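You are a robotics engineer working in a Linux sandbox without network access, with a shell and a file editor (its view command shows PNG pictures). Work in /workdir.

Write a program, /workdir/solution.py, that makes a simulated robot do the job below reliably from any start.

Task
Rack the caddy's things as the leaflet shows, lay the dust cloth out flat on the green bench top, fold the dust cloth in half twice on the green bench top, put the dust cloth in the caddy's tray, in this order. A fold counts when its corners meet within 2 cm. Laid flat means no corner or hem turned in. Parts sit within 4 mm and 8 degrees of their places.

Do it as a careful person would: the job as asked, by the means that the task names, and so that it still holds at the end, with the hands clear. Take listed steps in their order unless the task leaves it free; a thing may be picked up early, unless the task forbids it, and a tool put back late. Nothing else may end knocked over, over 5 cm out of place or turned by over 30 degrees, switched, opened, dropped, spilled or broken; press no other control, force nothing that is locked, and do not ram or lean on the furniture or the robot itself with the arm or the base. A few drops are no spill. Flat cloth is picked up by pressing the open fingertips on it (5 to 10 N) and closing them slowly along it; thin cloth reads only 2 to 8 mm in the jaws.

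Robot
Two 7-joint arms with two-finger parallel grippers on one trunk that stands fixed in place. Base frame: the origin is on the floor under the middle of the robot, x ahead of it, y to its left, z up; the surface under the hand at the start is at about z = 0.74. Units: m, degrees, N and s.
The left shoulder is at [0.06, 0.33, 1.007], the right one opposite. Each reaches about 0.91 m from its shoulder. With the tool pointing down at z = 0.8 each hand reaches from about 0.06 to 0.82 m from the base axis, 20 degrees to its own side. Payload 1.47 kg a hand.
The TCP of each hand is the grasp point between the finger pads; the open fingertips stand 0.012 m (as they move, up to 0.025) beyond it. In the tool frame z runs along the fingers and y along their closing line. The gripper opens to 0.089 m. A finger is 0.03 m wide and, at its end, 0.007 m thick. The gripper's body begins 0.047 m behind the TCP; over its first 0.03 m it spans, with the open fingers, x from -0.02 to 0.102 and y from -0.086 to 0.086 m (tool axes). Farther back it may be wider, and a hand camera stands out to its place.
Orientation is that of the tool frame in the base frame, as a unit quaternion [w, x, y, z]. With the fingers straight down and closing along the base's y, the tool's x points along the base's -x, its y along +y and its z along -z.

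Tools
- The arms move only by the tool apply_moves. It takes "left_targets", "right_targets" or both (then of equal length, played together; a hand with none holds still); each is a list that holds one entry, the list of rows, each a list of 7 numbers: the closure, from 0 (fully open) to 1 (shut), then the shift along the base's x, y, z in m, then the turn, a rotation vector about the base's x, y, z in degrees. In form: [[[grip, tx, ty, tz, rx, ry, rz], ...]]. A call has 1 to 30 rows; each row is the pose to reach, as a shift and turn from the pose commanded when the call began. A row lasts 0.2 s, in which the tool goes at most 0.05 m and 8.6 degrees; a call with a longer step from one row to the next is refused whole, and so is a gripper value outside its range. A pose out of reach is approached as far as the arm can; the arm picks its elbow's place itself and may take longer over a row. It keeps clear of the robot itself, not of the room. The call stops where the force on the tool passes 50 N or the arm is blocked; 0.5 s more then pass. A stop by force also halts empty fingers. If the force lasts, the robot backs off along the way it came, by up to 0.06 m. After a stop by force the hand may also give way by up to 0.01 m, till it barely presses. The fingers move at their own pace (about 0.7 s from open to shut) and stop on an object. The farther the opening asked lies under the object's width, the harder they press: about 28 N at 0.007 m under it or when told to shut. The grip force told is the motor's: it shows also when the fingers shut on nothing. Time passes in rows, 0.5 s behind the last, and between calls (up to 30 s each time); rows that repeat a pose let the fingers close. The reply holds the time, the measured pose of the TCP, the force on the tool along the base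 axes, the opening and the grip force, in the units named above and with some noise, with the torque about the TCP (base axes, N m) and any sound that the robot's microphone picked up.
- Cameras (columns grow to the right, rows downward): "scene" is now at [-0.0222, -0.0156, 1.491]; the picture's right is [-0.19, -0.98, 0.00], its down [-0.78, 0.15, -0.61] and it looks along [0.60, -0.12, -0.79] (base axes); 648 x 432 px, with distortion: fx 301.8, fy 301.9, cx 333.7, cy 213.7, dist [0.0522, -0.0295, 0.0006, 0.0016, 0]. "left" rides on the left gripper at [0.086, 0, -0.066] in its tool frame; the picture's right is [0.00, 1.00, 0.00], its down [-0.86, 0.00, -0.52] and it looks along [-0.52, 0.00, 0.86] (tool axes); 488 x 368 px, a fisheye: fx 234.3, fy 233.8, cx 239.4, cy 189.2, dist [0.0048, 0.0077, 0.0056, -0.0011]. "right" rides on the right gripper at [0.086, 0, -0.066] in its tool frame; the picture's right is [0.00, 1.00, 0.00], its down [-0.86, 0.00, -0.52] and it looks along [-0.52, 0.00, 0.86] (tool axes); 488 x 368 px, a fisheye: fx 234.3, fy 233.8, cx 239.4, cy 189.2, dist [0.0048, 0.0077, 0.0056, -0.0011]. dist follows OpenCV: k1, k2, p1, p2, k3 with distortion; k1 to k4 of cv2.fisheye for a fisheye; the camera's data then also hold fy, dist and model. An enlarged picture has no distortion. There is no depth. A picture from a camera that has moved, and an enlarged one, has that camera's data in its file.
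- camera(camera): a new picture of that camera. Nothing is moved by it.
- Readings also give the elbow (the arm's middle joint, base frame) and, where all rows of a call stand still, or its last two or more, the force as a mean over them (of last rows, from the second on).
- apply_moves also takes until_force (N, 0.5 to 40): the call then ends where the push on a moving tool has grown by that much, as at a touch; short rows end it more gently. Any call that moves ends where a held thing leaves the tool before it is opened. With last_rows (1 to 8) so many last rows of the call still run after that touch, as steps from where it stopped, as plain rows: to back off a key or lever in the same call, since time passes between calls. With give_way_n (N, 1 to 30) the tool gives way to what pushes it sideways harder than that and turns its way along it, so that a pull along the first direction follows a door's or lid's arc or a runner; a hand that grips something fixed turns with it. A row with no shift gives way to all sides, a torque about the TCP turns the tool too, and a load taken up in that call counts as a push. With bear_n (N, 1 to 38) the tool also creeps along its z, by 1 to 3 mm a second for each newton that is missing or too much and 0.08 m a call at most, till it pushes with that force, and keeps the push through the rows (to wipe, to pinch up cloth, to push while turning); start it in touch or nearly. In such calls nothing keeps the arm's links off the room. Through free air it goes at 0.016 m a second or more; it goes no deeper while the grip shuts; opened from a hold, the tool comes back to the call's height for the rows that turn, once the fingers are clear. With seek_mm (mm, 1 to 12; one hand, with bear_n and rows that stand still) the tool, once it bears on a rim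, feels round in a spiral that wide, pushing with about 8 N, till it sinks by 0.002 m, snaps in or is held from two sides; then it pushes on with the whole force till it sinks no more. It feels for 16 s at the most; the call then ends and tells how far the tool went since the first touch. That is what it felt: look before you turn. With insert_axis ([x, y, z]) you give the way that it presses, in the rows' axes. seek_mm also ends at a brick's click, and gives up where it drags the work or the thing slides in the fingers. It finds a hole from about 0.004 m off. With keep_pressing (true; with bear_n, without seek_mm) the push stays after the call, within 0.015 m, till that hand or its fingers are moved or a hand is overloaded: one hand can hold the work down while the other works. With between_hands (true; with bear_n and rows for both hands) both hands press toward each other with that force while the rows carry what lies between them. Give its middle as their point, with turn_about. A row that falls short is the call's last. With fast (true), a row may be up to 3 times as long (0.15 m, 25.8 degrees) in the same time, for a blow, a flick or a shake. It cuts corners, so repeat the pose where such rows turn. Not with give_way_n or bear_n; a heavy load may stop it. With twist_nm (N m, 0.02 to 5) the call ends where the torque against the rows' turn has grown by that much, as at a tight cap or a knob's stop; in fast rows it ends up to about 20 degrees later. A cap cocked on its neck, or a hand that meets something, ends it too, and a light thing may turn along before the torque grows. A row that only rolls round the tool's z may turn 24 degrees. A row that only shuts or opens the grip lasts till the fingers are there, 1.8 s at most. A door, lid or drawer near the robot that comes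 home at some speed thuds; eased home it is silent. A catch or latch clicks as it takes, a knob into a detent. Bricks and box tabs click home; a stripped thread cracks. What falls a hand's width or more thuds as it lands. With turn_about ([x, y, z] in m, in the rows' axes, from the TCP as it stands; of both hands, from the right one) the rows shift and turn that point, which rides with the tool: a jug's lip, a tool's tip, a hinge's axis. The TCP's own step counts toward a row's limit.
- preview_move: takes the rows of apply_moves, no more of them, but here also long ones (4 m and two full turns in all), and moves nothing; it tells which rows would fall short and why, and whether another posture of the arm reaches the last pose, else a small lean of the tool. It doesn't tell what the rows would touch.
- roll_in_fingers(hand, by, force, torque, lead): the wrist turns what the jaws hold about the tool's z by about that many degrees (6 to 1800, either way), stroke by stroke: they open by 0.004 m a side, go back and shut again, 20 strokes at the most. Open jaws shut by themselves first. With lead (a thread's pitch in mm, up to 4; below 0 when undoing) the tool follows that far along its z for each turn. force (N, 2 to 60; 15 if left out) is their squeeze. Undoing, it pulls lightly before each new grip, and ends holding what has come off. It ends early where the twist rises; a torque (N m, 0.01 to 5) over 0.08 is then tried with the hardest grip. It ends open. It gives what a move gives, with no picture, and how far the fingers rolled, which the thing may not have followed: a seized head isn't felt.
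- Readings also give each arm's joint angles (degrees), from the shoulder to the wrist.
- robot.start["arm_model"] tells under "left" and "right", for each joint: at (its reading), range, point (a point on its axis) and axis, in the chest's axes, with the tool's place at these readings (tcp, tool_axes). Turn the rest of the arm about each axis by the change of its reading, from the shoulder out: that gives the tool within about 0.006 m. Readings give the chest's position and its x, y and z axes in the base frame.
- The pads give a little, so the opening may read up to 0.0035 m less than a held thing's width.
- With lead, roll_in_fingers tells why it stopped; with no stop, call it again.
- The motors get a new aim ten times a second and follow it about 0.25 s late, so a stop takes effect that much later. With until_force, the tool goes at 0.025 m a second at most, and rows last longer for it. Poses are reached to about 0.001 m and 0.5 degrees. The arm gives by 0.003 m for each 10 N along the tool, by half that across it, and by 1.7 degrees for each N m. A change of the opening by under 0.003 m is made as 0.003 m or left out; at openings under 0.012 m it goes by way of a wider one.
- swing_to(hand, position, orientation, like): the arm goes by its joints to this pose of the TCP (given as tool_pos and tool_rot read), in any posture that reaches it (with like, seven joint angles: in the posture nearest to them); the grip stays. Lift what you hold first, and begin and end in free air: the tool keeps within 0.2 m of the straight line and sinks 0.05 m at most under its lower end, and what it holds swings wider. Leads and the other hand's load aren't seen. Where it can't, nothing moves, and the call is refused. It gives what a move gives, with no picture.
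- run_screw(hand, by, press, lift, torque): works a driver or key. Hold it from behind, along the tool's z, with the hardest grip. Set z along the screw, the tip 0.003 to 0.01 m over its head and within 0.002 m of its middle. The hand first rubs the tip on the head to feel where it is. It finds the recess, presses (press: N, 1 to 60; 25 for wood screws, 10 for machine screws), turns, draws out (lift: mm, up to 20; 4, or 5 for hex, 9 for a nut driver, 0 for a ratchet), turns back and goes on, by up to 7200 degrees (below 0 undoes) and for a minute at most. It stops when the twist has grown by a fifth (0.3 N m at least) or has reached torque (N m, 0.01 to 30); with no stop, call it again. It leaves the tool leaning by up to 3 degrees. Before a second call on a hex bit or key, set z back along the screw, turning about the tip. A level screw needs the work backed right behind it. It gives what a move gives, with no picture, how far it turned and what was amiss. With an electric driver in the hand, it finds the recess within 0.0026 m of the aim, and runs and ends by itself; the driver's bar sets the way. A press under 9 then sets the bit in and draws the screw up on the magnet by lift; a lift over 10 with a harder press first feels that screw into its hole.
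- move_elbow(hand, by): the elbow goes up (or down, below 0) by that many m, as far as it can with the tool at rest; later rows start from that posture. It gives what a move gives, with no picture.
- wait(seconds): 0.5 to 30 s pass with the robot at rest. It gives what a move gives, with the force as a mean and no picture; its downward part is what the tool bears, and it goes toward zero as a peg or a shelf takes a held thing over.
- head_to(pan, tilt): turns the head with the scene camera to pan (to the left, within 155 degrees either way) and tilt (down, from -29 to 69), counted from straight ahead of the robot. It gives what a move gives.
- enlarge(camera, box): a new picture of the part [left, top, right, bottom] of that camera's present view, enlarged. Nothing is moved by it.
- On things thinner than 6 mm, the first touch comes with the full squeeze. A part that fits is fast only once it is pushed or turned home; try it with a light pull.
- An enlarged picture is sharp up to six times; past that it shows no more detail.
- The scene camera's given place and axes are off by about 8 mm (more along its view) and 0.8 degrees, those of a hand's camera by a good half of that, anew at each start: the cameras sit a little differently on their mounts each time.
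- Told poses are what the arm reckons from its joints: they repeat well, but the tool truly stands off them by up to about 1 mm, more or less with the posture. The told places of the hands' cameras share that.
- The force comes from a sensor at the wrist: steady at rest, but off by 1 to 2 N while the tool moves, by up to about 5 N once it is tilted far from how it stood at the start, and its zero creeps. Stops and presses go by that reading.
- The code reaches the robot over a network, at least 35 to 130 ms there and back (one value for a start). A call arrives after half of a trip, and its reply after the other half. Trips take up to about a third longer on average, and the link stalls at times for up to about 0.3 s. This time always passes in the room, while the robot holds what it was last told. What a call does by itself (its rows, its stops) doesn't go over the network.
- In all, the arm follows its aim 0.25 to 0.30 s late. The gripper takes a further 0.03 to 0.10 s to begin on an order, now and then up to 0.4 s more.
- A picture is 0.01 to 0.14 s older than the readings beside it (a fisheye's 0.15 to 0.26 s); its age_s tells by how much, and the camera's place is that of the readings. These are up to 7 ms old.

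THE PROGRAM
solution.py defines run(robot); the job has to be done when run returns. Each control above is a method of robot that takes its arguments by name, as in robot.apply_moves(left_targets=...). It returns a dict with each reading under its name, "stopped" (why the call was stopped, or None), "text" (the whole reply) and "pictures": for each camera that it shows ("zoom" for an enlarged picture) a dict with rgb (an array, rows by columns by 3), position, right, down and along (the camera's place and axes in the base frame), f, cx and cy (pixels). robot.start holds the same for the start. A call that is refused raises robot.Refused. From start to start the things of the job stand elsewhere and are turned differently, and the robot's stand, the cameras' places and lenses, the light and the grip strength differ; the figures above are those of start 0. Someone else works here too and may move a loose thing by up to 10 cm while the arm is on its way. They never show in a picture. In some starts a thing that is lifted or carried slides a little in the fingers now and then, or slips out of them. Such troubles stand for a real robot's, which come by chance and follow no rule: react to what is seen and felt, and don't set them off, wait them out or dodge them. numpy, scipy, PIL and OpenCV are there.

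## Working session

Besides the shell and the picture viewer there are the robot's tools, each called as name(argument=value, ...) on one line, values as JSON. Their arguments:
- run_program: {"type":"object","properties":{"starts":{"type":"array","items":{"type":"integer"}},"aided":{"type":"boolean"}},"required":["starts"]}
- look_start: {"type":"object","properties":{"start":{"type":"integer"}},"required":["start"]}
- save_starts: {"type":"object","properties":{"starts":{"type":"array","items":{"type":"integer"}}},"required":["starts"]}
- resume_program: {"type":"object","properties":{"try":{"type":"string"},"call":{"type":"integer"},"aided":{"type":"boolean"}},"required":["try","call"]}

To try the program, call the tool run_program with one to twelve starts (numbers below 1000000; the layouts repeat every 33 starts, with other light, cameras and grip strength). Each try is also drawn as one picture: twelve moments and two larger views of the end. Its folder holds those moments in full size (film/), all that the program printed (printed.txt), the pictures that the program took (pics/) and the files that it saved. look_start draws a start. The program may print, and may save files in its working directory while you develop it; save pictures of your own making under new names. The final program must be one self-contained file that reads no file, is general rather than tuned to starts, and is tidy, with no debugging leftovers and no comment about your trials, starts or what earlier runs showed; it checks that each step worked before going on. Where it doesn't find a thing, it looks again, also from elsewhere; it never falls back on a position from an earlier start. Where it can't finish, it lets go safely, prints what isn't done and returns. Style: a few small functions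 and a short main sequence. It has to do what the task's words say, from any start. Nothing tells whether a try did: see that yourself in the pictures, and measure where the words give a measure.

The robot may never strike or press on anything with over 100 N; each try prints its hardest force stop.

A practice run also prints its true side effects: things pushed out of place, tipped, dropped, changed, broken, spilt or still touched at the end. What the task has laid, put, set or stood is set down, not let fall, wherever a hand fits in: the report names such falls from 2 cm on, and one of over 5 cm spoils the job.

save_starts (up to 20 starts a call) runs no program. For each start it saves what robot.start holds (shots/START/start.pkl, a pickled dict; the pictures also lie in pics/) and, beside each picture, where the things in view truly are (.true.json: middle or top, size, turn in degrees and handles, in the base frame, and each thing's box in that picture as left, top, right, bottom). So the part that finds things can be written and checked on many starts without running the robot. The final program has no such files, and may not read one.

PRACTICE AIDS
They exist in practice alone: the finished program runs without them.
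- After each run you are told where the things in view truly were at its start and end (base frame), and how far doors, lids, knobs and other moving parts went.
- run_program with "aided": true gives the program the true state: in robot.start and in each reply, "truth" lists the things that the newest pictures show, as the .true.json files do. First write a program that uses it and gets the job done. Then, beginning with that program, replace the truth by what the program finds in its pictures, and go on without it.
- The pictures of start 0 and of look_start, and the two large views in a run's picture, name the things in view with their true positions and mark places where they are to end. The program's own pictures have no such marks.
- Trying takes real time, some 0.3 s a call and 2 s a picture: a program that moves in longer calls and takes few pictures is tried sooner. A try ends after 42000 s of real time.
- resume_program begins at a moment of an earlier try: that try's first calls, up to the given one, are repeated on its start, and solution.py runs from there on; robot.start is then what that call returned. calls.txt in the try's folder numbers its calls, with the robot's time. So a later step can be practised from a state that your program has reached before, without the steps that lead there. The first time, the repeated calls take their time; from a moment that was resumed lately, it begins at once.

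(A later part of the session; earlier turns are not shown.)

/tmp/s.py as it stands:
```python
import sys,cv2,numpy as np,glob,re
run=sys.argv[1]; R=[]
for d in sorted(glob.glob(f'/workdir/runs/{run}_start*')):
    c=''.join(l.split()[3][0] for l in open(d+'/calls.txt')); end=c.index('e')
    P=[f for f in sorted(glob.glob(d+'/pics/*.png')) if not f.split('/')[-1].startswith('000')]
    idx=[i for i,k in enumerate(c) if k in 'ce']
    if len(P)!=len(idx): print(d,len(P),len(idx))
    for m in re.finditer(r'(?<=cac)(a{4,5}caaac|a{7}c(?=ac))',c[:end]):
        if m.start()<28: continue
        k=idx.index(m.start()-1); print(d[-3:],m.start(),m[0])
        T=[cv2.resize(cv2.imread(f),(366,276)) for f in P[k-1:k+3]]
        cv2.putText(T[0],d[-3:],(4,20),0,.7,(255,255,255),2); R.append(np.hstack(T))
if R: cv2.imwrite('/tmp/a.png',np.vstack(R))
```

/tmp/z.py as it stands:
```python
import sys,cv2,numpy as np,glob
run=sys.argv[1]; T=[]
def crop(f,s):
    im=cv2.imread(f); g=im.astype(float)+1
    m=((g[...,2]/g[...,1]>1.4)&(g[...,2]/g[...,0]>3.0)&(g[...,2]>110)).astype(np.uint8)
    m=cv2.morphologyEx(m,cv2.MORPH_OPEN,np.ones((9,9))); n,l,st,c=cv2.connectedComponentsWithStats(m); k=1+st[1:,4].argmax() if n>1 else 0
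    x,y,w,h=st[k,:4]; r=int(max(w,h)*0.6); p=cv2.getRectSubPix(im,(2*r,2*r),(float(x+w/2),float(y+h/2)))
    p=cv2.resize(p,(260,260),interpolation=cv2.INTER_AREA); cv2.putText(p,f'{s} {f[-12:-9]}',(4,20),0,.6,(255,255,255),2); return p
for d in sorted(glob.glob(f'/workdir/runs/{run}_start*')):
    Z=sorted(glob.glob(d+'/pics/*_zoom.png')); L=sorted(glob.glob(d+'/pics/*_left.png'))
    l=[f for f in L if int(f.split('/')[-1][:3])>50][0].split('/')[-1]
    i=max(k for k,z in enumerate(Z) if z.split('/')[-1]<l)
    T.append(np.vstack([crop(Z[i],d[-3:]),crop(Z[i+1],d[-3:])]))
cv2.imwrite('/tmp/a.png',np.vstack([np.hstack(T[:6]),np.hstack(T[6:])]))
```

View /tmp/a.png

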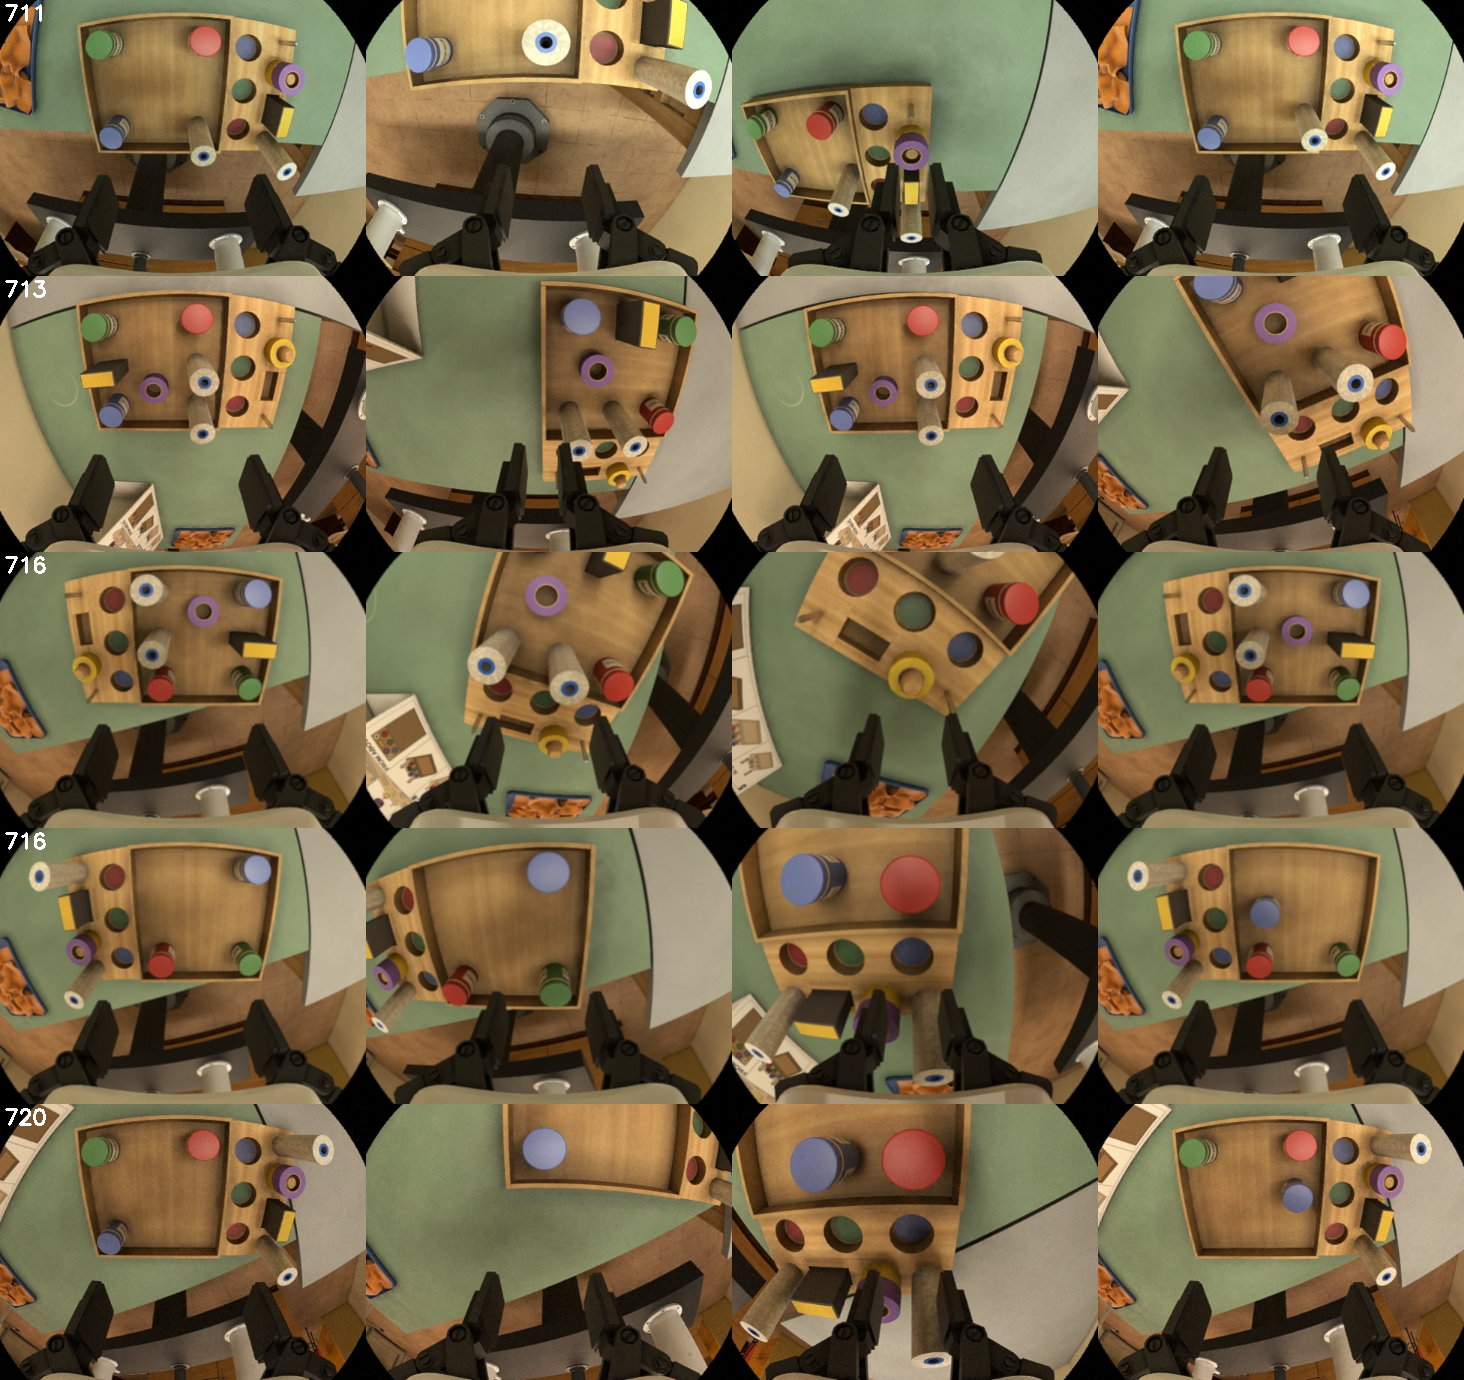

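run_program(starts=[721,722,723,724,725,726,727,728,729,730,731,732])

```text
start 721: the program ran to its end; ended at 562 s after 291 calls; force stops 0; side effects: none; picture: runs/064_start721/film.png
truly, at the start (base frame, m): blue tester pot middle [0.708, -0.55, 0.774], turned 101.0 degrees; green tester pot middle [0.565, -0.579, 0.774], turned 101.0 degrees; red tester pot middle [0.536, -0.435, 0.774], turned 101.0 degrees; roller sleeve middle [0.608, -0.421, 0.796], turned 11.0 degrees; roller sleeve middle [0.68, -0.407, 0.796], turned 11.0 degrees; yellow edging tape middle [0.583, -0.501, 0.758], turned 11.0 degrees; purple edging tape middle [0.662, -0.485, 0.758], turned 11.0 degrees; sanding sponge middle [0.637, -0.564, 0.783], turned -79.0 degrees; dust cloth middle [0.626, 0.422, 0.757], its own corners [[0.735, 0.534, 0.745], [0.525, 0.522, 0.745], [0.504, 0.319, 0.755], [0.732, 0.325, 0.745]], 43% lying open; green bench top top [0.721, 0.08, 0.74], turned -90.0 degrees; caddy's tray top [0.622, -0.493, 0.746], turned 11.0 degrees; paint caddy middle [0.611, -0.437, 0.775], turned 11.0 degrees; leaflet middle [0.828, 0.054, 0.873], turned -102.0 degrees; cloth tray middle [0.626, 0.42, 0.748], turned -88.0 degrees
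truly, at the end (base frame, m): blue tester pot middle [0.525, -0.36, 0.774], turned 12.0 degrees; green tester pot middle [0.595, -0.346, 0.774], turned 22.0 degrees; red tester pot middle [0.666, -0.333, 0.774], turned 77.0 degrees; roller sleeve middle [0.495, -0.31, 0.816], turned 12.0 degrees; roller sleeve middle [0.672, -0.275, 0.816], turned 12.0 degrees; yellow edging tape middle [0.549, -0.298, 0.778], turned 62.0 degrees; purple edging tape middle [0.549, -0.298, 0.802], turned 29.0 degrees; sanding sponge middle [0.613, -0.285, 0.783], turned -169.0 degrees; dust cloth middle [0.62, -0.484, 0.755], its own corners [[0.531, -0.433, 0.747], [0.532, -0.443, 0.749], [0.526, -0.44, 0.75], [0.523, -0.432, 0.751]], 24% lying open; green bench top top [0.721, 0.08, 0.74], turned -90.0 degrees; caddy's tray top [0.623, -0.492, 0.746], turned 11.0 degrees

start 722: the program ran to its end; ended at 507 s after 261 calls; force stops 0; side effects: none; picture: runs/064_start722/film.png
truly, at the start (base frame, m): blue tester pot middle [0.651, -0.517, 0.774], turned 36.0 degrees; green tester pot middle [0.566, -0.398, 0.774], turned 36.0 degrees; red tester pot middle [0.685, -0.313, 0.774], turned 36.0 degrees; roller sleeve middle [0.727, -0.372, 0.796], turned -54.0 degrees; roller sleeve middle [0.77, -0.432, 0.796], turned -54.0 degrees; yellow edging tape middle [0.644, -0.382, 0.758], turned -54.0 degrees; purple edging tape middle [0.691, -0.448, 0.758], turned -54.0 degrees; sanding sponge middle [0.609, -0.458, 0.783], turned -144.0 degrees; dust cloth middle [0.658, 0.351, 0.757], its own corners [[0.757, 0.471, 0.745], [0.549, 0.441, 0.745], [0.545, 0.237, 0.755], [0.772, 0.262, 0.745]], 43% lying open; green bench top top [0.821, 0.03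, 0.74], turned -90.0 degrees; caddy's tray top [0.668, -0.415, 0.746], turned -54.0 degrees; cloth tray middle [0.659, 0.349, 0.748], turned -83.0 degrees
truly, at the end (base frame, m): blue tester pot middle [0.737, -0.265, 0.774], turned -48.0 degrees; green tester pot middle [0.779, -0.323, 0.774], turned -38.0 degrees; red tester pot middle [0.822, -0.381, 0.774], turned 10.0 degrees; roller sleeve middle [0.772, -0.217, 0.816], turned -46.0 degrees; roller sleeve middle [0.879, -0.362, 0.816], turned -45.0 degrees; yellow edging tape middle [0.804, -0.26, 0.778], turned 0.0 degrees; purple edging tape middle [0.805, -0.261, 0.802], turned -43.0 degrees; sanding sponge middle [0.842, -0.313, 0.783], turned -54.0 degrees; dust cloth middle [0.669, -0.408, 0.753], its own corners [[0.678, -0.294, 0.747], [0.672, -0.301, 0.749], [0.675, -0.304, 0.751], [0.684, -0.31, 0.754]], 25% lying open; green bench top top [0.821, 0.03, 0.74], turned -90.0 degrees; caddy's tray top [0.663, -0.41, 0.746], turned -54.0 degrees

start 723: the program ran to its end; ended at 509 s after 267 calls; force stops 0; side effects: none; picture: runs/064_start723/film.png
truly, at the start (base frame, m): blue tester pot middle [0.819, -0.493, 0.774], turned 131.0 degrees; green tester pot middle [0.709, -0.59, 0.774], turned 131.0 degrees; red tester pot middle [0.613, -0.48, 0.774], turned 131.0 degrees; roller sleeve middle [0.668, -0.432, 0.796], turned 41.0 degrees; roller sleeve middle [0.723, -0.384, 0.796], turned 41.0 degrees; yellow edging tape middle [0.686, -0.513, 0.758], turned 41.0 degrees; purple edging tape middle [0.746, -0.46, 0.758], turned 41.0 degrees; sanding sponge middle [0.764, -0.542, 0.783], turned -49.0 degrees; dust cloth middle [0.573, 0.283, 0.757],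 its own corners [[0.652, 0.418, 0.745], [0.451, 0.356, 0.745], [0.479, 0.154, 0.755], [0.698, 0.213, 0.745]], 43% lying open; green bench top top [0.671, 0.03, 0.74], turned -90.0 degrees; caddy's tray top [0.716, -0.487, 0.746], turned 41.0 degrees; cloth tray middle [0.573, 0.281, 0.748], turned -74.0 degrees
truly, at the end (base frame, m): blue tester pot middle [0.559, -0.424, 0.774], turned 48.0 degrees; green tester pot middle [0.612, -0.375, 0.774], turned 58.0 degrees; red tester pot middle [0.666, -0.325, 0.774], turned 108.0 degrees; roller sleeve middle [0.509, -0.395, 0.816], turned 43.0 degrees; roller sleeve middle [0.641, -0.273, 0.816], turned 45.0 degrees; yellow edging tape middle [0.547, -0.358, 0.778], turned 98.0 degrees; purple edging tape middle [0.548, -0.358, 0.802], turned 68.0 degrees; sanding sponge middle [0.595, -0.313, 0.783], turned -138.0 degrees; dust cloth middle [0.704, -0.469, 0.755], its own corners [[0.594, -0.483, 0.747], [0.601, -0.489, 0.749], [0.59, -0.479, 0.748], [0.597, -0.482, 0.752]], 24% lying open; green bench top top [0.671, 0.03, 0.74], turned -90.0 degrees; caddy's tray top [0.713, -0.483, 0.746], turned 42.0 degrees

start 724: the program ran to its end; ended at 588 s after 310 calls; force stops 0; side effects: none; picture: runs/064_start724/film.png
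truly, at the start (base frame, m): blue tester pot middle [0.532, -0.045, 0.774], turned -59.0 degrees; green tester pot middle [0.657, 0.03, 0.774], turned -59.0 degrees; red tester pot middle [0.733, -0.095, 0.774], turned -59.0 degrees; roller sleeve middle [0.67, -0.132, 0.796], turned -149.0 degrees; roller sleeve middle [0.608, -0.17, 0.796], turned -149.0 degrees; yellow edging tape middle [0.667, -0.049, 0.758], turned -149.0 degrees; purple edging tape middle [0.598, -0.091, 0.758], turned -149.0 degrees; sanding sponge middle [0.595, -0.008, 0.783], turned 121.0 degrees; dust cloth middle [0.641, 0.324, 0.757], its own corners [[0.728, 0.454, 0.745], [0.523, 0.403, 0.745], [0.54, 0.2, 0.755], [0.763, 0.247, 0.745]], 43% lying open; green bench top top [0.771, 0.03, 0.74], turned -90.0 degrees; caddy's tray top [0.632, -0.07, 0.746], turned -149.0 degrees; cloth tray middle [0.642, 0.322, 0.748], turned -77.0 degrees; paint caddy middle [0.662, -0.119, 0.775], turned -149.0 degrees
truly, at the end (base frame, m): blue tester pot middle [0.769, -0.161, 0.774], turned 17.0 degrees; green tester pot middle [0.707, -0.198, 0.774], turned 8.0 degrees; red tester pot middle [0.646, -0.236, 0.774], turned 8.0 degrees; roller sleeve middle [0.66, -0.292, 0.816], turned -155.0 degrees; roller sleeve middle [0.813, -0.198, 0.816], turned -153.0 degrees; yellow edging tape middle [0.767, -0.228, 0.778], turned 175.0 degrees; purple edging tape middle [0.767, -0.228, 0.802], turned -165.0 degrees; sanding sponge middle [0.711, -0.263, 0.783], turned 31.0 degrees; dust cloth middle [0.644, -0.059, 0.755], its own corners [[0.668, 0.044, 0.747], [0.661, 0.039, 0.749], [0.658, 0.044, 0.75], [0.665, 0.044, 0.754]], 24% lying open; green bench top top [0.771, 0.03, 0.74], turned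 -90.0 degrees; caddy's tray top [0.631, -0.071, 0.746], turned -149.0 degrees

start 725: the program ran to its end; ended at 488 s after 256 calls; force stops 0; side effects: none; picture: runs/064_start725/film.png
truly, at the start (base frame, m): blue tester pot middle [0.47, -0.366, 0.774], turned -74.0 degrees; green tester pot middle [0.61, -0.324, 0.774], turned -74.0 degrees; red tester pot middle [0.651, -0.465, 0.774], turned -74.0 degrees; roller sleeve middle [0.581, -0.485, 0.796], turned -164.0 degrees; roller sleeve middle [0.511, -0.506, 0.796], turned -164.0 degrees; yellow edging tape middle [0.599, -0.404, 0.758], turned -164.0 degrees; purple edging tape middle [0.522, -0.426, 0.758], turned -164.0 degrees; sanding sponge middle [0.54, -0.345, 0.783], turned 106.0 degrees; dust cloth middle [0.523, 0.187, 0.757], its own corners [[0.637, 0.294, 0.745], [0.427, 0.292, 0.745], [0.396, 0.09, 0.755], [0.624, 0.085, 0.745]], 43% lying open; green bench top top [0.671, -0.12, 0.74], turned -90.0 degrees; caddy's tray top [0.56, -0.415, 0.746], turned -164.0 degrees; cloth tray middle [0.523, 0.185, 0.748], turned -91.0 degrees; paint caddy middle [0.576, -0.47, 0.775], turned -164.0 degrees; leaflet middle [0.827, -0.033, 0.873], turned -96.0 degrees
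truly, at the end (base frame, m): blue tester pot middle [0.669, -0.538, 0.774], turned 19.0 degrees; green tester pot middle [0.601, -0.558, 0.774], turned 11.0 degrees; red tester pot middle [0.533, -0.578, 0.774], turned -26.0 degrees; roller sleeve middle [0.53, -0.637, 0.816], turned -160.0 degrees; roller sleeve middle [0.702, -0.586, 0.816], turned -162.0 degrees; yellow edging tape middle [0.65, -0.603, 0.778], turned 167.0 degrees; purple edging tape middle [0.65, -0.602, 0.802], turned -171.0 degrees; sanding sponge middle [0.588, -0.621, 0.783], turned 16.0 degrees; dust cloth middle [0.572, -0.413, 0.753], its own corners [[0.618, -0.316, 0.747], [0.607, -0.318, 0.749], [0.618, -0.309, 0.748], [0.613, -0.315, 0.752]], 25% lying open; green bench top top [0.671, -0.12, 0.74], turned -90.0 degrees; caddy's tray top [0.559, -0.416, 0.746], turned -164.0 degrees

start 726: the program ran to its end; ended at 540 s after 267 calls; force stops 0; side effects: none; picture: runs/064_start726/film.png
truly, at the start (base frame, m): blue tester pot middle [0.452, -0.427, 0.774], turned -7.0 degrees; green tester pot middle [0.47, -0.282, 0.774], turned -7.0 degrees; red tester pot middle [0.615, -0.3, 0.774], turned -7.0 degrees; roller sleeve middle [0.606, -0.373, 0.796], turned -97.0 degrees; roller sleeve middle [0.597, -0.445, 0.796], turned -97.0 degrees; yellow edging tape middle [0.539, -0.324, 0.758], turned -97.0 degrees; purple edging tape middle [0.529, -0.403, 0.758], turned -97.0 degrees; sanding sponge middle [0.461, -0.355, 0.783], turned 173.0 degrees; dust cloth middle [0.606, 0.198, 0.757], its own corners [[0.7, 0.323, 0.745], [0.493, 0.284, 0.745], [0.498, 0.08, 0.755], [0.723, 0.114, 0.745]], 43% lying open; green bench top top [0.721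, -0.12, 0.74], turned -90.0 degrees; caddy's tray top [0.534, -0.364, 0.746], turned -97.0 degrees; cloth tray middle [0.606, 0.196, 0.748], turned -81.0 degrees; paint caddy middle [0.59, -0.371, 0.775], turned -97.0 degrees
truly, at the end (base frame, m): blue tester pot middle [0.689, -0.312, 0.774], turned 65.0 degrees; green tester pot middle [0.679, -0.384, 0.774], turned 66.0 degrees; red tester pot middle [0.67, -0.455, 0.774], turned 71.0 degrees; roller sleeve middle [0.747, -0.301, 0.816], turned -100.0 degrees; roller sleeve middle [0.724, -0.479, 0.816], turned -97.0 degrees; yellow edging tape middle [0.741, -0.355, 0.778], turned -126.0 degrees; purple edging tape middle [0.741, -0.355, 0.802], turned -104.0 degrees; sanding sponge middle [0.731, -0.421, 0.783], turned 83.0 degrees; dust cloth middle [0.529, -0.354, 0.754], its own corners [[0.458, -0.273, 0.747], [0.457, -0.282, 0.749], [0.455, -0.28, 0.75], [0.463, -0.276, 0.753]], 24% lying open; green bench top top [0.721, -0.12, 0.74], turned -90.0 degrees; caddy's tray top [0.535, -0.364, 0.746], turned -97.0 degrees

start 727: the program ran to its end; ended at 477 s after 246 calls; force stops 0; side effects: none; picture: runs/064_start727/film.png
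truly, at the start (base frame, m): blue tester pot middle [0.573, -0.278, 0.774], turned -121.0 degrees; green tester pot middle [0.699, -0.352, 0.774], turned -121.0 degrees; red tester pot middle [0.625, -0.478, 0.774], turned -121.0 degrees; roller sleeve middle [0.562, -0.441, 0.796], turned 149.0 degrees; roller sleeve middle [0.499, -0.403, 0.796], turned 149.0 degrees; yellow edging tape middle [0.634, -0.398, 0.758], turned 149.0 degrees; purple edging tape middle [0.565, -0.357, 0.758], turned 149.0 degrees; sanding sponge middle [0.636, -0.315, 0.783], turned 59.0 degrees; dust cloth middle [0.593, 0.341, 0.757], its own corners [[0.716, 0.437, 0.745], [0.506, 0.453, 0.745], [0.458, 0.255, 0.755], [0.684, 0.23, 0.745]], 42% lying open; green bench top top [0.721, 0.03, 0.74], turned -90.0 degrees; caddy's tray top [0.599, -0.378, 0.746], turned 149.0 degrees; paint caddy middle [0.57, -0.427, 0.775], turned 149.0 degrees; cloth tray middle [0.593, 0.339, 0.748], turned -96.0 degrees
truly, at the end (base frame, m): blue tester pot middle [0.586, -0.539, 0.774], turned -31.0 degrees; green tester pot middle [0.524, -0.503, 0.774], turned -40.0 degrees; red tester pot middle [0.462, -0.467, 0.774], turned -75.0 degrees; roller sleeve middle [0.418, -0.507, 0.816], turned 149.0 degrees; roller sleeve middle [0.573, -0.598, 0.816], turned 150.0 degrees; yellow edging tape middle [0.526, -0.571, 0.778], turned 119.0 degrees; purple edging tape middle [0.526, -0.571, 0.802], turned 140.0 degrees; sanding sponge middle [0.471, -0.538, 0.783], turned 150.0 degrees; dust cloth middle [0.604, -0.365, 0.756], its own corners [[0.569, -0.264, 0.747], [0.565, -0.274, 0.749], [0.565, -0.27, 0.75], [0.574, -0.271, 0.752]], 23% lying open; green bench top top [0.721, 0.03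, 0.74], turned -90.0 degrees; caddy's tray top [0.599, -0.378, 0.746], turned 149.0 degrees

start 728: the program ran to its end; ended at 520 s after 264 calls; force stops 0; side effects: none; picture: runs/064_start728/film.png
truly, at the start (base frame, m): blue tester pot middle [0.77, -0.356, 0.774], turned 174.0 degrees; green tester pot middle [0.755, -0.501, 0.774], turned 174.0 degrees; red tester pot middle [0.61, -0.487, 0.774], turned 174.0 degrees; roller sleeve middle [0.617, -0.414, 0.796], turned 84.0 degrees; roller sleeve middle [0.625, -0.342, 0.796], turned 84.0 degrees; yellow edging tape middle [0.686, -0.461, 0.758], turned 84.0 degrees; purple edging tape middle [0.694, -0.382, 0.758], turned 84.0 degrees; sanding sponge middle [0.763, -0.429, 0.783], turned -6.0 degrees; dust cloth middle [0.575, 0.127, 0.757], its own corners [[0.709, 0.208, 0.745], [0.502, 0.249, 0.745], [0.431, 0.059, 0.755], [0.652, 0.006, 0.745]], 43% lying open; green bench top top [0.721, -0.12, 0.74], turned -90.0 degrees; caddy's tray top [0.69, -0.421, 0.746], turned 84.0 degrees; cloth tray middle [0.575, 0.125, 0.748], turned -103.0 degrees
truly, at the end (base frame, m): blue tester pot middle [0.536, -0.48, 0.774], turned -96.0 degrees; green tester pot middle [0.543, -0.408, 0.774], turned -102.0 degrees; red tester pot middle [0.548, -0.336, 0.774], turned -129.0 degrees; roller sleeve middle [0.495, -0.313, 0.816], turned 85.0 degrees; roller sleeve middle [0.478, -0.492, 0.816], turned 86.0 degrees; yellow edging tape middle [0.482, -0.438, 0.778], turned 55.0 degrees; purple edging tape middle [0.483, -0.438, 0.802], turned 73.0 degrees; sanding sponge middle [0.49, -0.373, 0.783], turned 84.0 degrees; dust cloth middle [0.706, -0.415, 0.757], its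 own corners [[0.776, -0.339, 0.747], [0.766, -0.337, 0.748], [0.778, -0.336, 0.749], [0.773, -0.344, 0.752]], 22% lying open; green bench top top [0.721, -0.12, 0.74], turned -90.0 degrees; caddy's tray top [0.688, -0.421, 0.746], turned 84.0 degrees

start 729: the program ran to its end; ended at 557 s after 302 calls; force stops 0; side effects: none; picture: runs/064_start729/film.png
truly, at the start (base frame, m): blue tester pot middle [0.771, -0.338, 0.774], turned 156.0 degrees; green tester pot middle [0.711, -0.471, 0.774], turned 156.0 degrees; red tester pot middle [0.578, -0.412, 0.774], turned 156.0 degrees; roller sleeve middle [0.608, -0.345, 0.796], turned 66.0 degrees; roller sleeve middle [0.637, -0.279, 0.796], turned 66.0 degrees; yellow edging tape middle [0.658, -0.412, 0.758], turned 66.0 degrees; purple edging tape middle [0.691, -0.338, 0.758], turned 66.0 degrees; sanding sponge middle [0.741, -0.404, 0.783], turned -24.0 degrees; dust cloth middle [0.586, 0.356, 0.757], its own corners [[0.717, 0.442, 0.745], [0.509, 0.475, 0.745], [0.445, 0.281, 0.755], [0.668, 0.238, 0.745]], 43% lying open; green bench top top [0.721, 0.08, 0.74], turned -90.0 degrees; caddy's tray top [0.674, -0.375, 0.746], turned 66.0 degrees; paint caddy middle [0.622, -0.352, 0.775], turned 66.0 degrees
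truly, at the end (base frame, m): blue tester pot middle [0.509, -0.388, 0.774], turned 69.0 degrees; green tester pot middle [0.538, -0.321, 0.774], turned 77.0 degrees; red tester pot middle [0.566, -0.255, 0.774], turned 124.0 degrees; roller sleeve middle [0.523, -0.216, 0.816], turned 68.0 degrees; roller sleeve middle [0.45, -0.38, 0.816], turned 67.0 degrees; yellow edging tape middle [0.472, -0.331, 0.778], turned 114.0 degrees; purple edging tape middle [0.472, -0.331, 0.802], turned 85.0 degrees; sanding sponge middle [0.499, -0.272, 0.783], turned -113.0 degrees; dust cloth middle [0.684, -0.377, 0.753], its own corners [[0.786, -0.35, 0.747], [0.775, -0.342, 0.748], [0.784, -0.334, 0.749], [0.777, -0.334, 0.753]], 25% lying open; green bench top top [0.721, 0.08, 0.74], turned -90.0 degrees; caddy's tray top [0.672, -0.381, 0.746], turned 66.0 degrees

start 730: the program ran to its end; ended at 560 s after 284 calls; force stops 0; side effects: none; picture: runs/064_start730/film.png
truly, at the start (base frame, m): blue tester pot middle [0.593, -0.114, 0.774], turned -105.0 degrees; green tester pot middle [0.734, -0.152, 0.774], turned -105.0 degrees; red tester pot middle [0.695, -0.293, 0.774], turned -105.0 degrees; roller sleeve middle [0.625, -0.274, 0.796], turned 165.0 degrees; roller sleeve middle [0.554, -0.255, 0.796], turned 165.0 degrees; yellow edging tape middle [0.683, -0.214, 0.758], turned 165.0 degrees; purple edging tape middle [0.605, -0.193, 0.758], turned 165.0 degrees; sanding sponge middle [0.663, -0.133, 0.783], turned 75.0 degrees; dust cloth middle [0.607, 0.275, 0.757], its own corners [[0.651, 0.425, 0.745], [0.471, 0.315, 0.745], [0.547, 0.126, 0.755], [0.746, 0.238, 0.745]], 43% lying open; green bench top top [0.721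, -0.02, 0.74], turned -90.0 degrees; caddy's tray top [0.644, -0.204, 0.746], turned 165.0 degrees; cloth tray middle [0.608, 0.273, 0.748], turned -60.0 degrees; paint caddy middle [0.629, -0.259, 0.775], turned 165.0 degrees
truly, at the end (base frame, m): blue tester pot middle [0.68, -0.37, 0.774], turned -19.0 degrees; green tester pot middle [0.612, -0.352, 0.774], turned -27.0 degrees; red tester pot middle [0.543, -0.334, 0.774], turned -55.0 degrees; roller sleeve middle [0.511, -0.382, 0.816], turned 166.0 degrees; roller sleeve middle [0.683, -0.429, 0.816], turned 160.0 degrees; yellow edging tape middle [0.631, -0.416, 0.778], turned 135.0 degrees; purple edging tape middle [0.63, -0.415, 0.802], turned 160.0 degrees; sanding sponge middle [0.569, -0.4, 0.783], turned 165.0 degrees; dust cloth middle [0.648, -0.196, 0.754], its own corners [[0.586, -0.108, 0.747], [0.585, -0.115, 0.749], [0.581, -0.116, 0.75], [0.588, -0.109, 0.751]], 25% lying open; green bench top top [0.721, -0.02, 0.74], turned -90.0 degrees; caddy's tray top [0.649, -0.209, 0.746], turned 165.0 degrees

start 731: the program ran to its end; ended at 508 s after 253 calls; force stops 0; side effects: none; picture: runs/064_start731/film.png
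truly, at the start (base frame, m): blue tester pot middle [0.785, -0.399, 0.774], turned 158.0 degrees; green tester pot middle [0.731, -0.534, 0.774], turned 158.0 degrees; red tester pot middle [0.595, -0.481, 0.774], turned 158.0 degrees; roller sleeve middle [0.622, -0.413, 0.796], turned 68.0 degrees; roller sleeve middle [0.649, -0.345, 0.796], turned 68.0 degrees; yellow edging tape middle [0.675, -0.477, 0.758], turned 68.0 degrees; purple edging tape middle [0.705, -0.402, 0.758], turned 68.0 degrees; sanding sponge middle [0.758, -0.467, 0.783], turned -22.0 degrees; dust cloth middle [0.604, 0.392, 0.757], its own corners [[0.714, 0.502, 0.745], [0.504, 0.492, 0.745], [0.481, 0.29, 0.755], [0.708, 0.293, 0.745]], 42% lying open; green bench top top [0.671, 0.03, 0.74], turned -90.0 degrees; caddy's tray top [0.69, -0.44, 0.746], turned 68.0 degrees
truly, at the end (base frame, m): blue tester pot middle [0.524, -0.456, 0.774], turned 70.0 degrees; green tester pot middle [0.55, -0.389, 0.774], turned 79.0 degrees; red tester pot middle [0.575, -0.322, 0.774], turned 94.0 degrees; roller sleeve middle [0.531, -0.285, 0.816], turned 72.0 degrees; roller sleeve middle [0.466, -0.452, 0.816], turned 68.0 degrees; yellow edging tape middle [0.484, -0.402, 0.778], turned 115.0 degrees; purple edging tape middle [0.485, -0.402, 0.802], turned 90.0 degrees; sanding sponge middle [0.508, -0.341, 0.783], turned 69.0 degrees; dust cloth middle [0.701, -0.443, 0.753], its own corners [[0.799, -0.388, 0.747], [0.788, -0.386, 0.749], [0.787, -0.385, 0.75], [0.793, -0.389, 0.752]], 25% lying open; green bench top top [0.671, 0.03, 0.74], turned -90.0 degrees; caddy's tray top [0.688, -0.441, 0.746], turned 69.0 degrees

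start 732: the program ran to its end; ended at 518 s after 265 calls; force stops 0; side effects: none; picture: runs/064_start732/film.png
truly, at the start (base frame, m): blue tester pot middle [0.44, -0.435, 0.774], turned -36.0 degrees; green tester pot middle [0.525, -0.317, 0.774], turned -36.0 degrees; red tester pot middle [0.644, -0.402, 0.774], turned -36.0 degrees; roller sleeve middle [0.601, -0.461, 0.796], turned -126.0 degrees; roller sleeve middle [0.559, -0.52, 0.796], turned -126.0 degrees; yellow edging tape middle [0.565, -0.386, 0.758], turned -126.0 degrees; purple edging tape middle [0.518, -0.451, 0.758], turned -126.0 degrees; sanding sponge middle [0.483, -0.376, 0.783], turned 144.0 degrees; dust cloth middle [0.55, 0.362, 0.757], its own corners [[0.678, 0.452, 0.745], [0.469, 0.479, 0.745], [0.412, 0.283, 0.755], [0.636, 0.247, 0.745]], 43% lying open; green bench top top [0.671, -0.02, 0.74], turned -90.0 degrees; caddy's tray top [0.542, -0.419, 0.746], turned -126.0 degrees; paint caddy middle [0.588, -0.452, 0.775], turned -126.0 degrees
truly, at the end (base frame, m): blue tester pot middle [0.701, -0.441, 0.774], turned 57.0 degrees; green tester pot middle [0.659, -0.5, 0.774], turned 45.0 degrees; red tester pot middle [0.617, -0.56, 0.774], turned 10.0 degrees; roller sleeve middle [0.653, -0.607, 0.816], turned -119.0 degrees; roller sleeve middle [0.757, -0.46, 0.816], turned -123.0 degrees; yellow edging tape middle [0.726, -0.505, 0.778], turned -155.0 degrees; purple edging tape middle [0.726, -0.505, 0.802], turned -134.0 degrees; sanding sponge middle [0.687, -0.558, 0.783], turned -126.0 degrees; dust cloth middle [0.545, -0.404, 0.756], its own corners [[0.523, -0.302, 0.747], [0.52, -0.309, 0.75], [0.513, -0.31, 0.752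], [0.52, -0.308, 0.754]], 23% lying open; green bench top top [0.671, -0.02, 0.74], turned -90.0 degrees; caddy's tray top [0.541, -0.415, 0.746], turned -126.0 degrees
```

```bash
cd /workdir; cat runs/064_start7*/printed.txt | sort | uniq -c; cat > /tmp/j2.py <<'E'
import numpy as np, itertools
D={
721:((.623,-.492,11),[(.525,-.36),(.595,-.346),(.666,-.333),(.495,-.31),(.672,-.275),(.549,-.298),(.549,-.298),(.613,-.285)],-169,[[531,-433,747],[532,-443,749],[526,-440,750],[523,-432,751]]),
722:((.663,-.41,-54),[(.737,-.265),(.779,-.323),(.822,-.381),(.772,-.217),(.879,-.362),(.804,-.26),(.805,-.261),(.842,-.313)],-54,[[678,-294,747],[672,-301,749],[675,-304,751],[684,-310,754]]),
723:((.713,-.483,42),[(.559,-.424),(.612,-.375),(.666,-.325),(.509,-.395),(.641,-.273),(.547,-.358),(.548,-.358),(.595,-.313)],-138,[[594,-483,747],[601,-489,749],[590,-479,748],[597,-482,752]]),
724:((.631,-.071,-149),[(.769,-.161),(.707,-.198),(.646,-.236),(.813,-.198),(.66,-.292),(.767,-.228),(.767,-.228),(.711,-.263)],31,[[668,44,747],[661,39,749],[658,44,750],[665,44,754]]),
725:((.559,-.416,-164),[(.669,-.538),(.601,-.558),(.533,-.578),(.702,-.586),(.53,-.637),(.65,-.603),(.65,-.602),(.588,-.621)],16,[[618,-316,747],[607,-318,749],[618,-309,748],[613,-315,752]]),
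726:((.535,-.364,-97),[(.689,-.312),(.679,-.384),(.67,-.455),(.747,-.301),(.724,-.479),(.741,-.355),(.741,-.355),(.731,-.421)],83,[[458,-273,747],[457,-282,749],[455,-280,750],[463,-276,753]]),
727:((.599,-.378,149),[(.586,-.539),(.524,-.503),(.462,-.467),(.573,-.598),(.418,-.507),(.526,-.571),(.526,-.571),(.471,-.538)],150,[[569,-264,747],[565,-274,749],[565,-270,750],[574,-271,752]]),
728:((.688,-.421,84),[(.536,-.48),(.543,-.408),(.548,-.336),(.478,-.492),(.495,-.313),(.482,-.438),(.483,-.438),(.49,-.373)],84,[[776,-339,747],[766,-337,748],[778,-336,749],[773,-344,752]]),
729:((.672,-.381,66),[(.509,-.388),(.538,-.321),(.566,-.255),(.45,-.38),(.523,-.216),(.472,-.331),(.472,-.331),(.499,-.272)],-113,[[786,-350,747],[775,-342,748],[784,-334,749],[777,-334,753]]),
730:((.649,-.209,165),[(.68,-.37),(.612,-.352),(.543,-.334),(.683,-.429),(.511,-.382),(.631,-.416),(.63,-.415),(.569,-.4)],165,[[586,-108,747],[585,-115,749],[581,-116,750],[588,-109,751]]),
731:((.688,-.441,69),[(.524,-.456),(.55,-.389),(.575,-.322),(.466,-.452),(.531,-.285),(.484,-.402),(.485,-.402),(.508,-.341)],69,[[799,-388,747],[788,-386,749],[787,-385,750],[793,-389,752]]),
732:((.541,-.415,-126),[(.701,-.441),(.659,-.5),(.617,-.56),(.757,-.46),(.653,-.607),(.726,-.505),(.726,-.505),(.687,-.558)],-126,[[523,-302,747],[520,-309,750],[513,-310,752],[520,-308,754]]),
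}
m=np.array([[-72,146.8],[0,146.8],[72,146.8],[-90,203.3],[90,203.3],[-36,203.3],[-36,203.3],[30,203.3]])
R=lambda a:np.array([[np.cos(a),np.sin(a)],[-np.sin(a),np.cos(a)]])
for s,d in D.items():
    e=[np.linalg.norm((np.array(d[1])-d[0][:2])@R(np.radians(d[0][2]+k)).T*1000-m,axis=1).max() for k in (0,)]
    c=np.array(d[3],float)
    print(s,'parts max %.1f'%e[0],'sponge',(d[2]-d[0][2]+90)%180-90,'spread %.0f'%max(np.linalg.norm(a-b) for a,b in itertools.combinations(c,2)))
E
python3 /tmp/j2.py; python3 /tmp/s.py 064; cp /tmp/a.png /tmp/b.png; python3 /tmp/z.py 064; for d in runs/064_start72[149]* runs/064_start730; do echo $d $(awk '{printf "%s", substr($4,1,1)}' $d/calls.txt); done
```

```text
721 parts max 1.9 sponge 0 spread 14
722 parts max 3.6 sponge 0 spread 18
723 parts max 4.4 sponge 0 spread 15
724 parts max 2.5 sponge 0 spread 10
725 parts max 2.9 sponge 0 spread 14
726 parts max 3.2 sponge 0 spread 9
727 parts max 2.7 sponge 1 spread 11
728 parts max 3.3 sponge 0 spread 12
729 parts max 1.3 sponge 1 spread 19
730 parts max 2.9 sponge 0 spread 10
731 parts max 1.9 sponge 0 spread 13
732 parts max 2.3 sponge 0 spread 14
724 130 aaaaacaaac
724 142 aaaaacaaac
726 90 aaaaacaaac
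727 44 aaaaacaaac
730 44 aaaaaaac
runs/064_start721 shscsacacacaccacaaaacaaaaaacacaaaacaaaaaacacaaaacaaaaaaaacacaaaacaaaaaaaaaaaaaacacaaaacaaaaaaaacacaaaacaaaaaaaacacaaaacaaaaaaaaaaaaaaaaaaaaaaaaaaacacaaaacaaaaaacacaaaacaaaaaaccaeaeassaaaaassasaecaessaaaaaaaaaaaaaassaaeaaaaaassaaeaaaaaaaaaaaaacacaacsaaaaaaaaaassaaeacaeaaaaaaesaaaaacaaaaaaess
runs/064_start724 shscsacacacaccacaaaaaaacacaaaacaaaaaacacaaaacaaaaaacacaaaacaaaaaacacaaaacaaaaaaaacacaaaacaaaaaaaaaacacaaaacaaaaaacacaaaacaaaaaacacaaaaacaaacacaaaaacaaacacaaaacaaaaaaccacaaaaaaacaacaaaaaaaacaeaecaessaaaaaaaaaaaaaassaaeaaaaaassaaeaaaaaaaaaaaaacacaacsaaaaaaaaaassaaeacaeaaaaaaesaaaaacaaaaaaeacaaaaaaacacaaaaaaacss
runs/064_start729 shscsacacaacaccacaaaaaaacacaaaacaaaaaacacaaaacaaaaaacacaaaaacaaaaaaaaaaaaaaaaaaaaaaaacacaaaacaaaaaacacaaaacaaaaaaaacacaaaacaaaaaaaaaaaaaaaaaacacaaaaacaaaaaaaaaacacaaaacaaaaaaaaaaccacaaaaaaacaeaecaessaaaaaaaaaaaaaassaaeaaaaaassaaeaaaaaaaaaaaaacacaacsaaaaaaaaaassaaeacaeaaaaaaesaaaaacaaaaaaeaacaaaaaaacss
runs/064_start730 shscsacacacaccacaaaacaaaaaacacaaaacaaaaaacacaaaaaaacacaaaacaaaaaaaacacaaaacaaaaaaaaaaaacacaaaacaaaaaacacaaaacaaaaaacacaaaacaaaaaacacaaaacaaaaaaccaacaaaaaaaacacacaacaeaecaessaaaaaaaaaaaaaassaaeaaaaaassaaeaaaaaaaaaaaaacacaacsaaaaaaaaaassaaeacacacaacaeaaaaaaesaaaaacaaaaaaeaacaaaaaaaacss
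```

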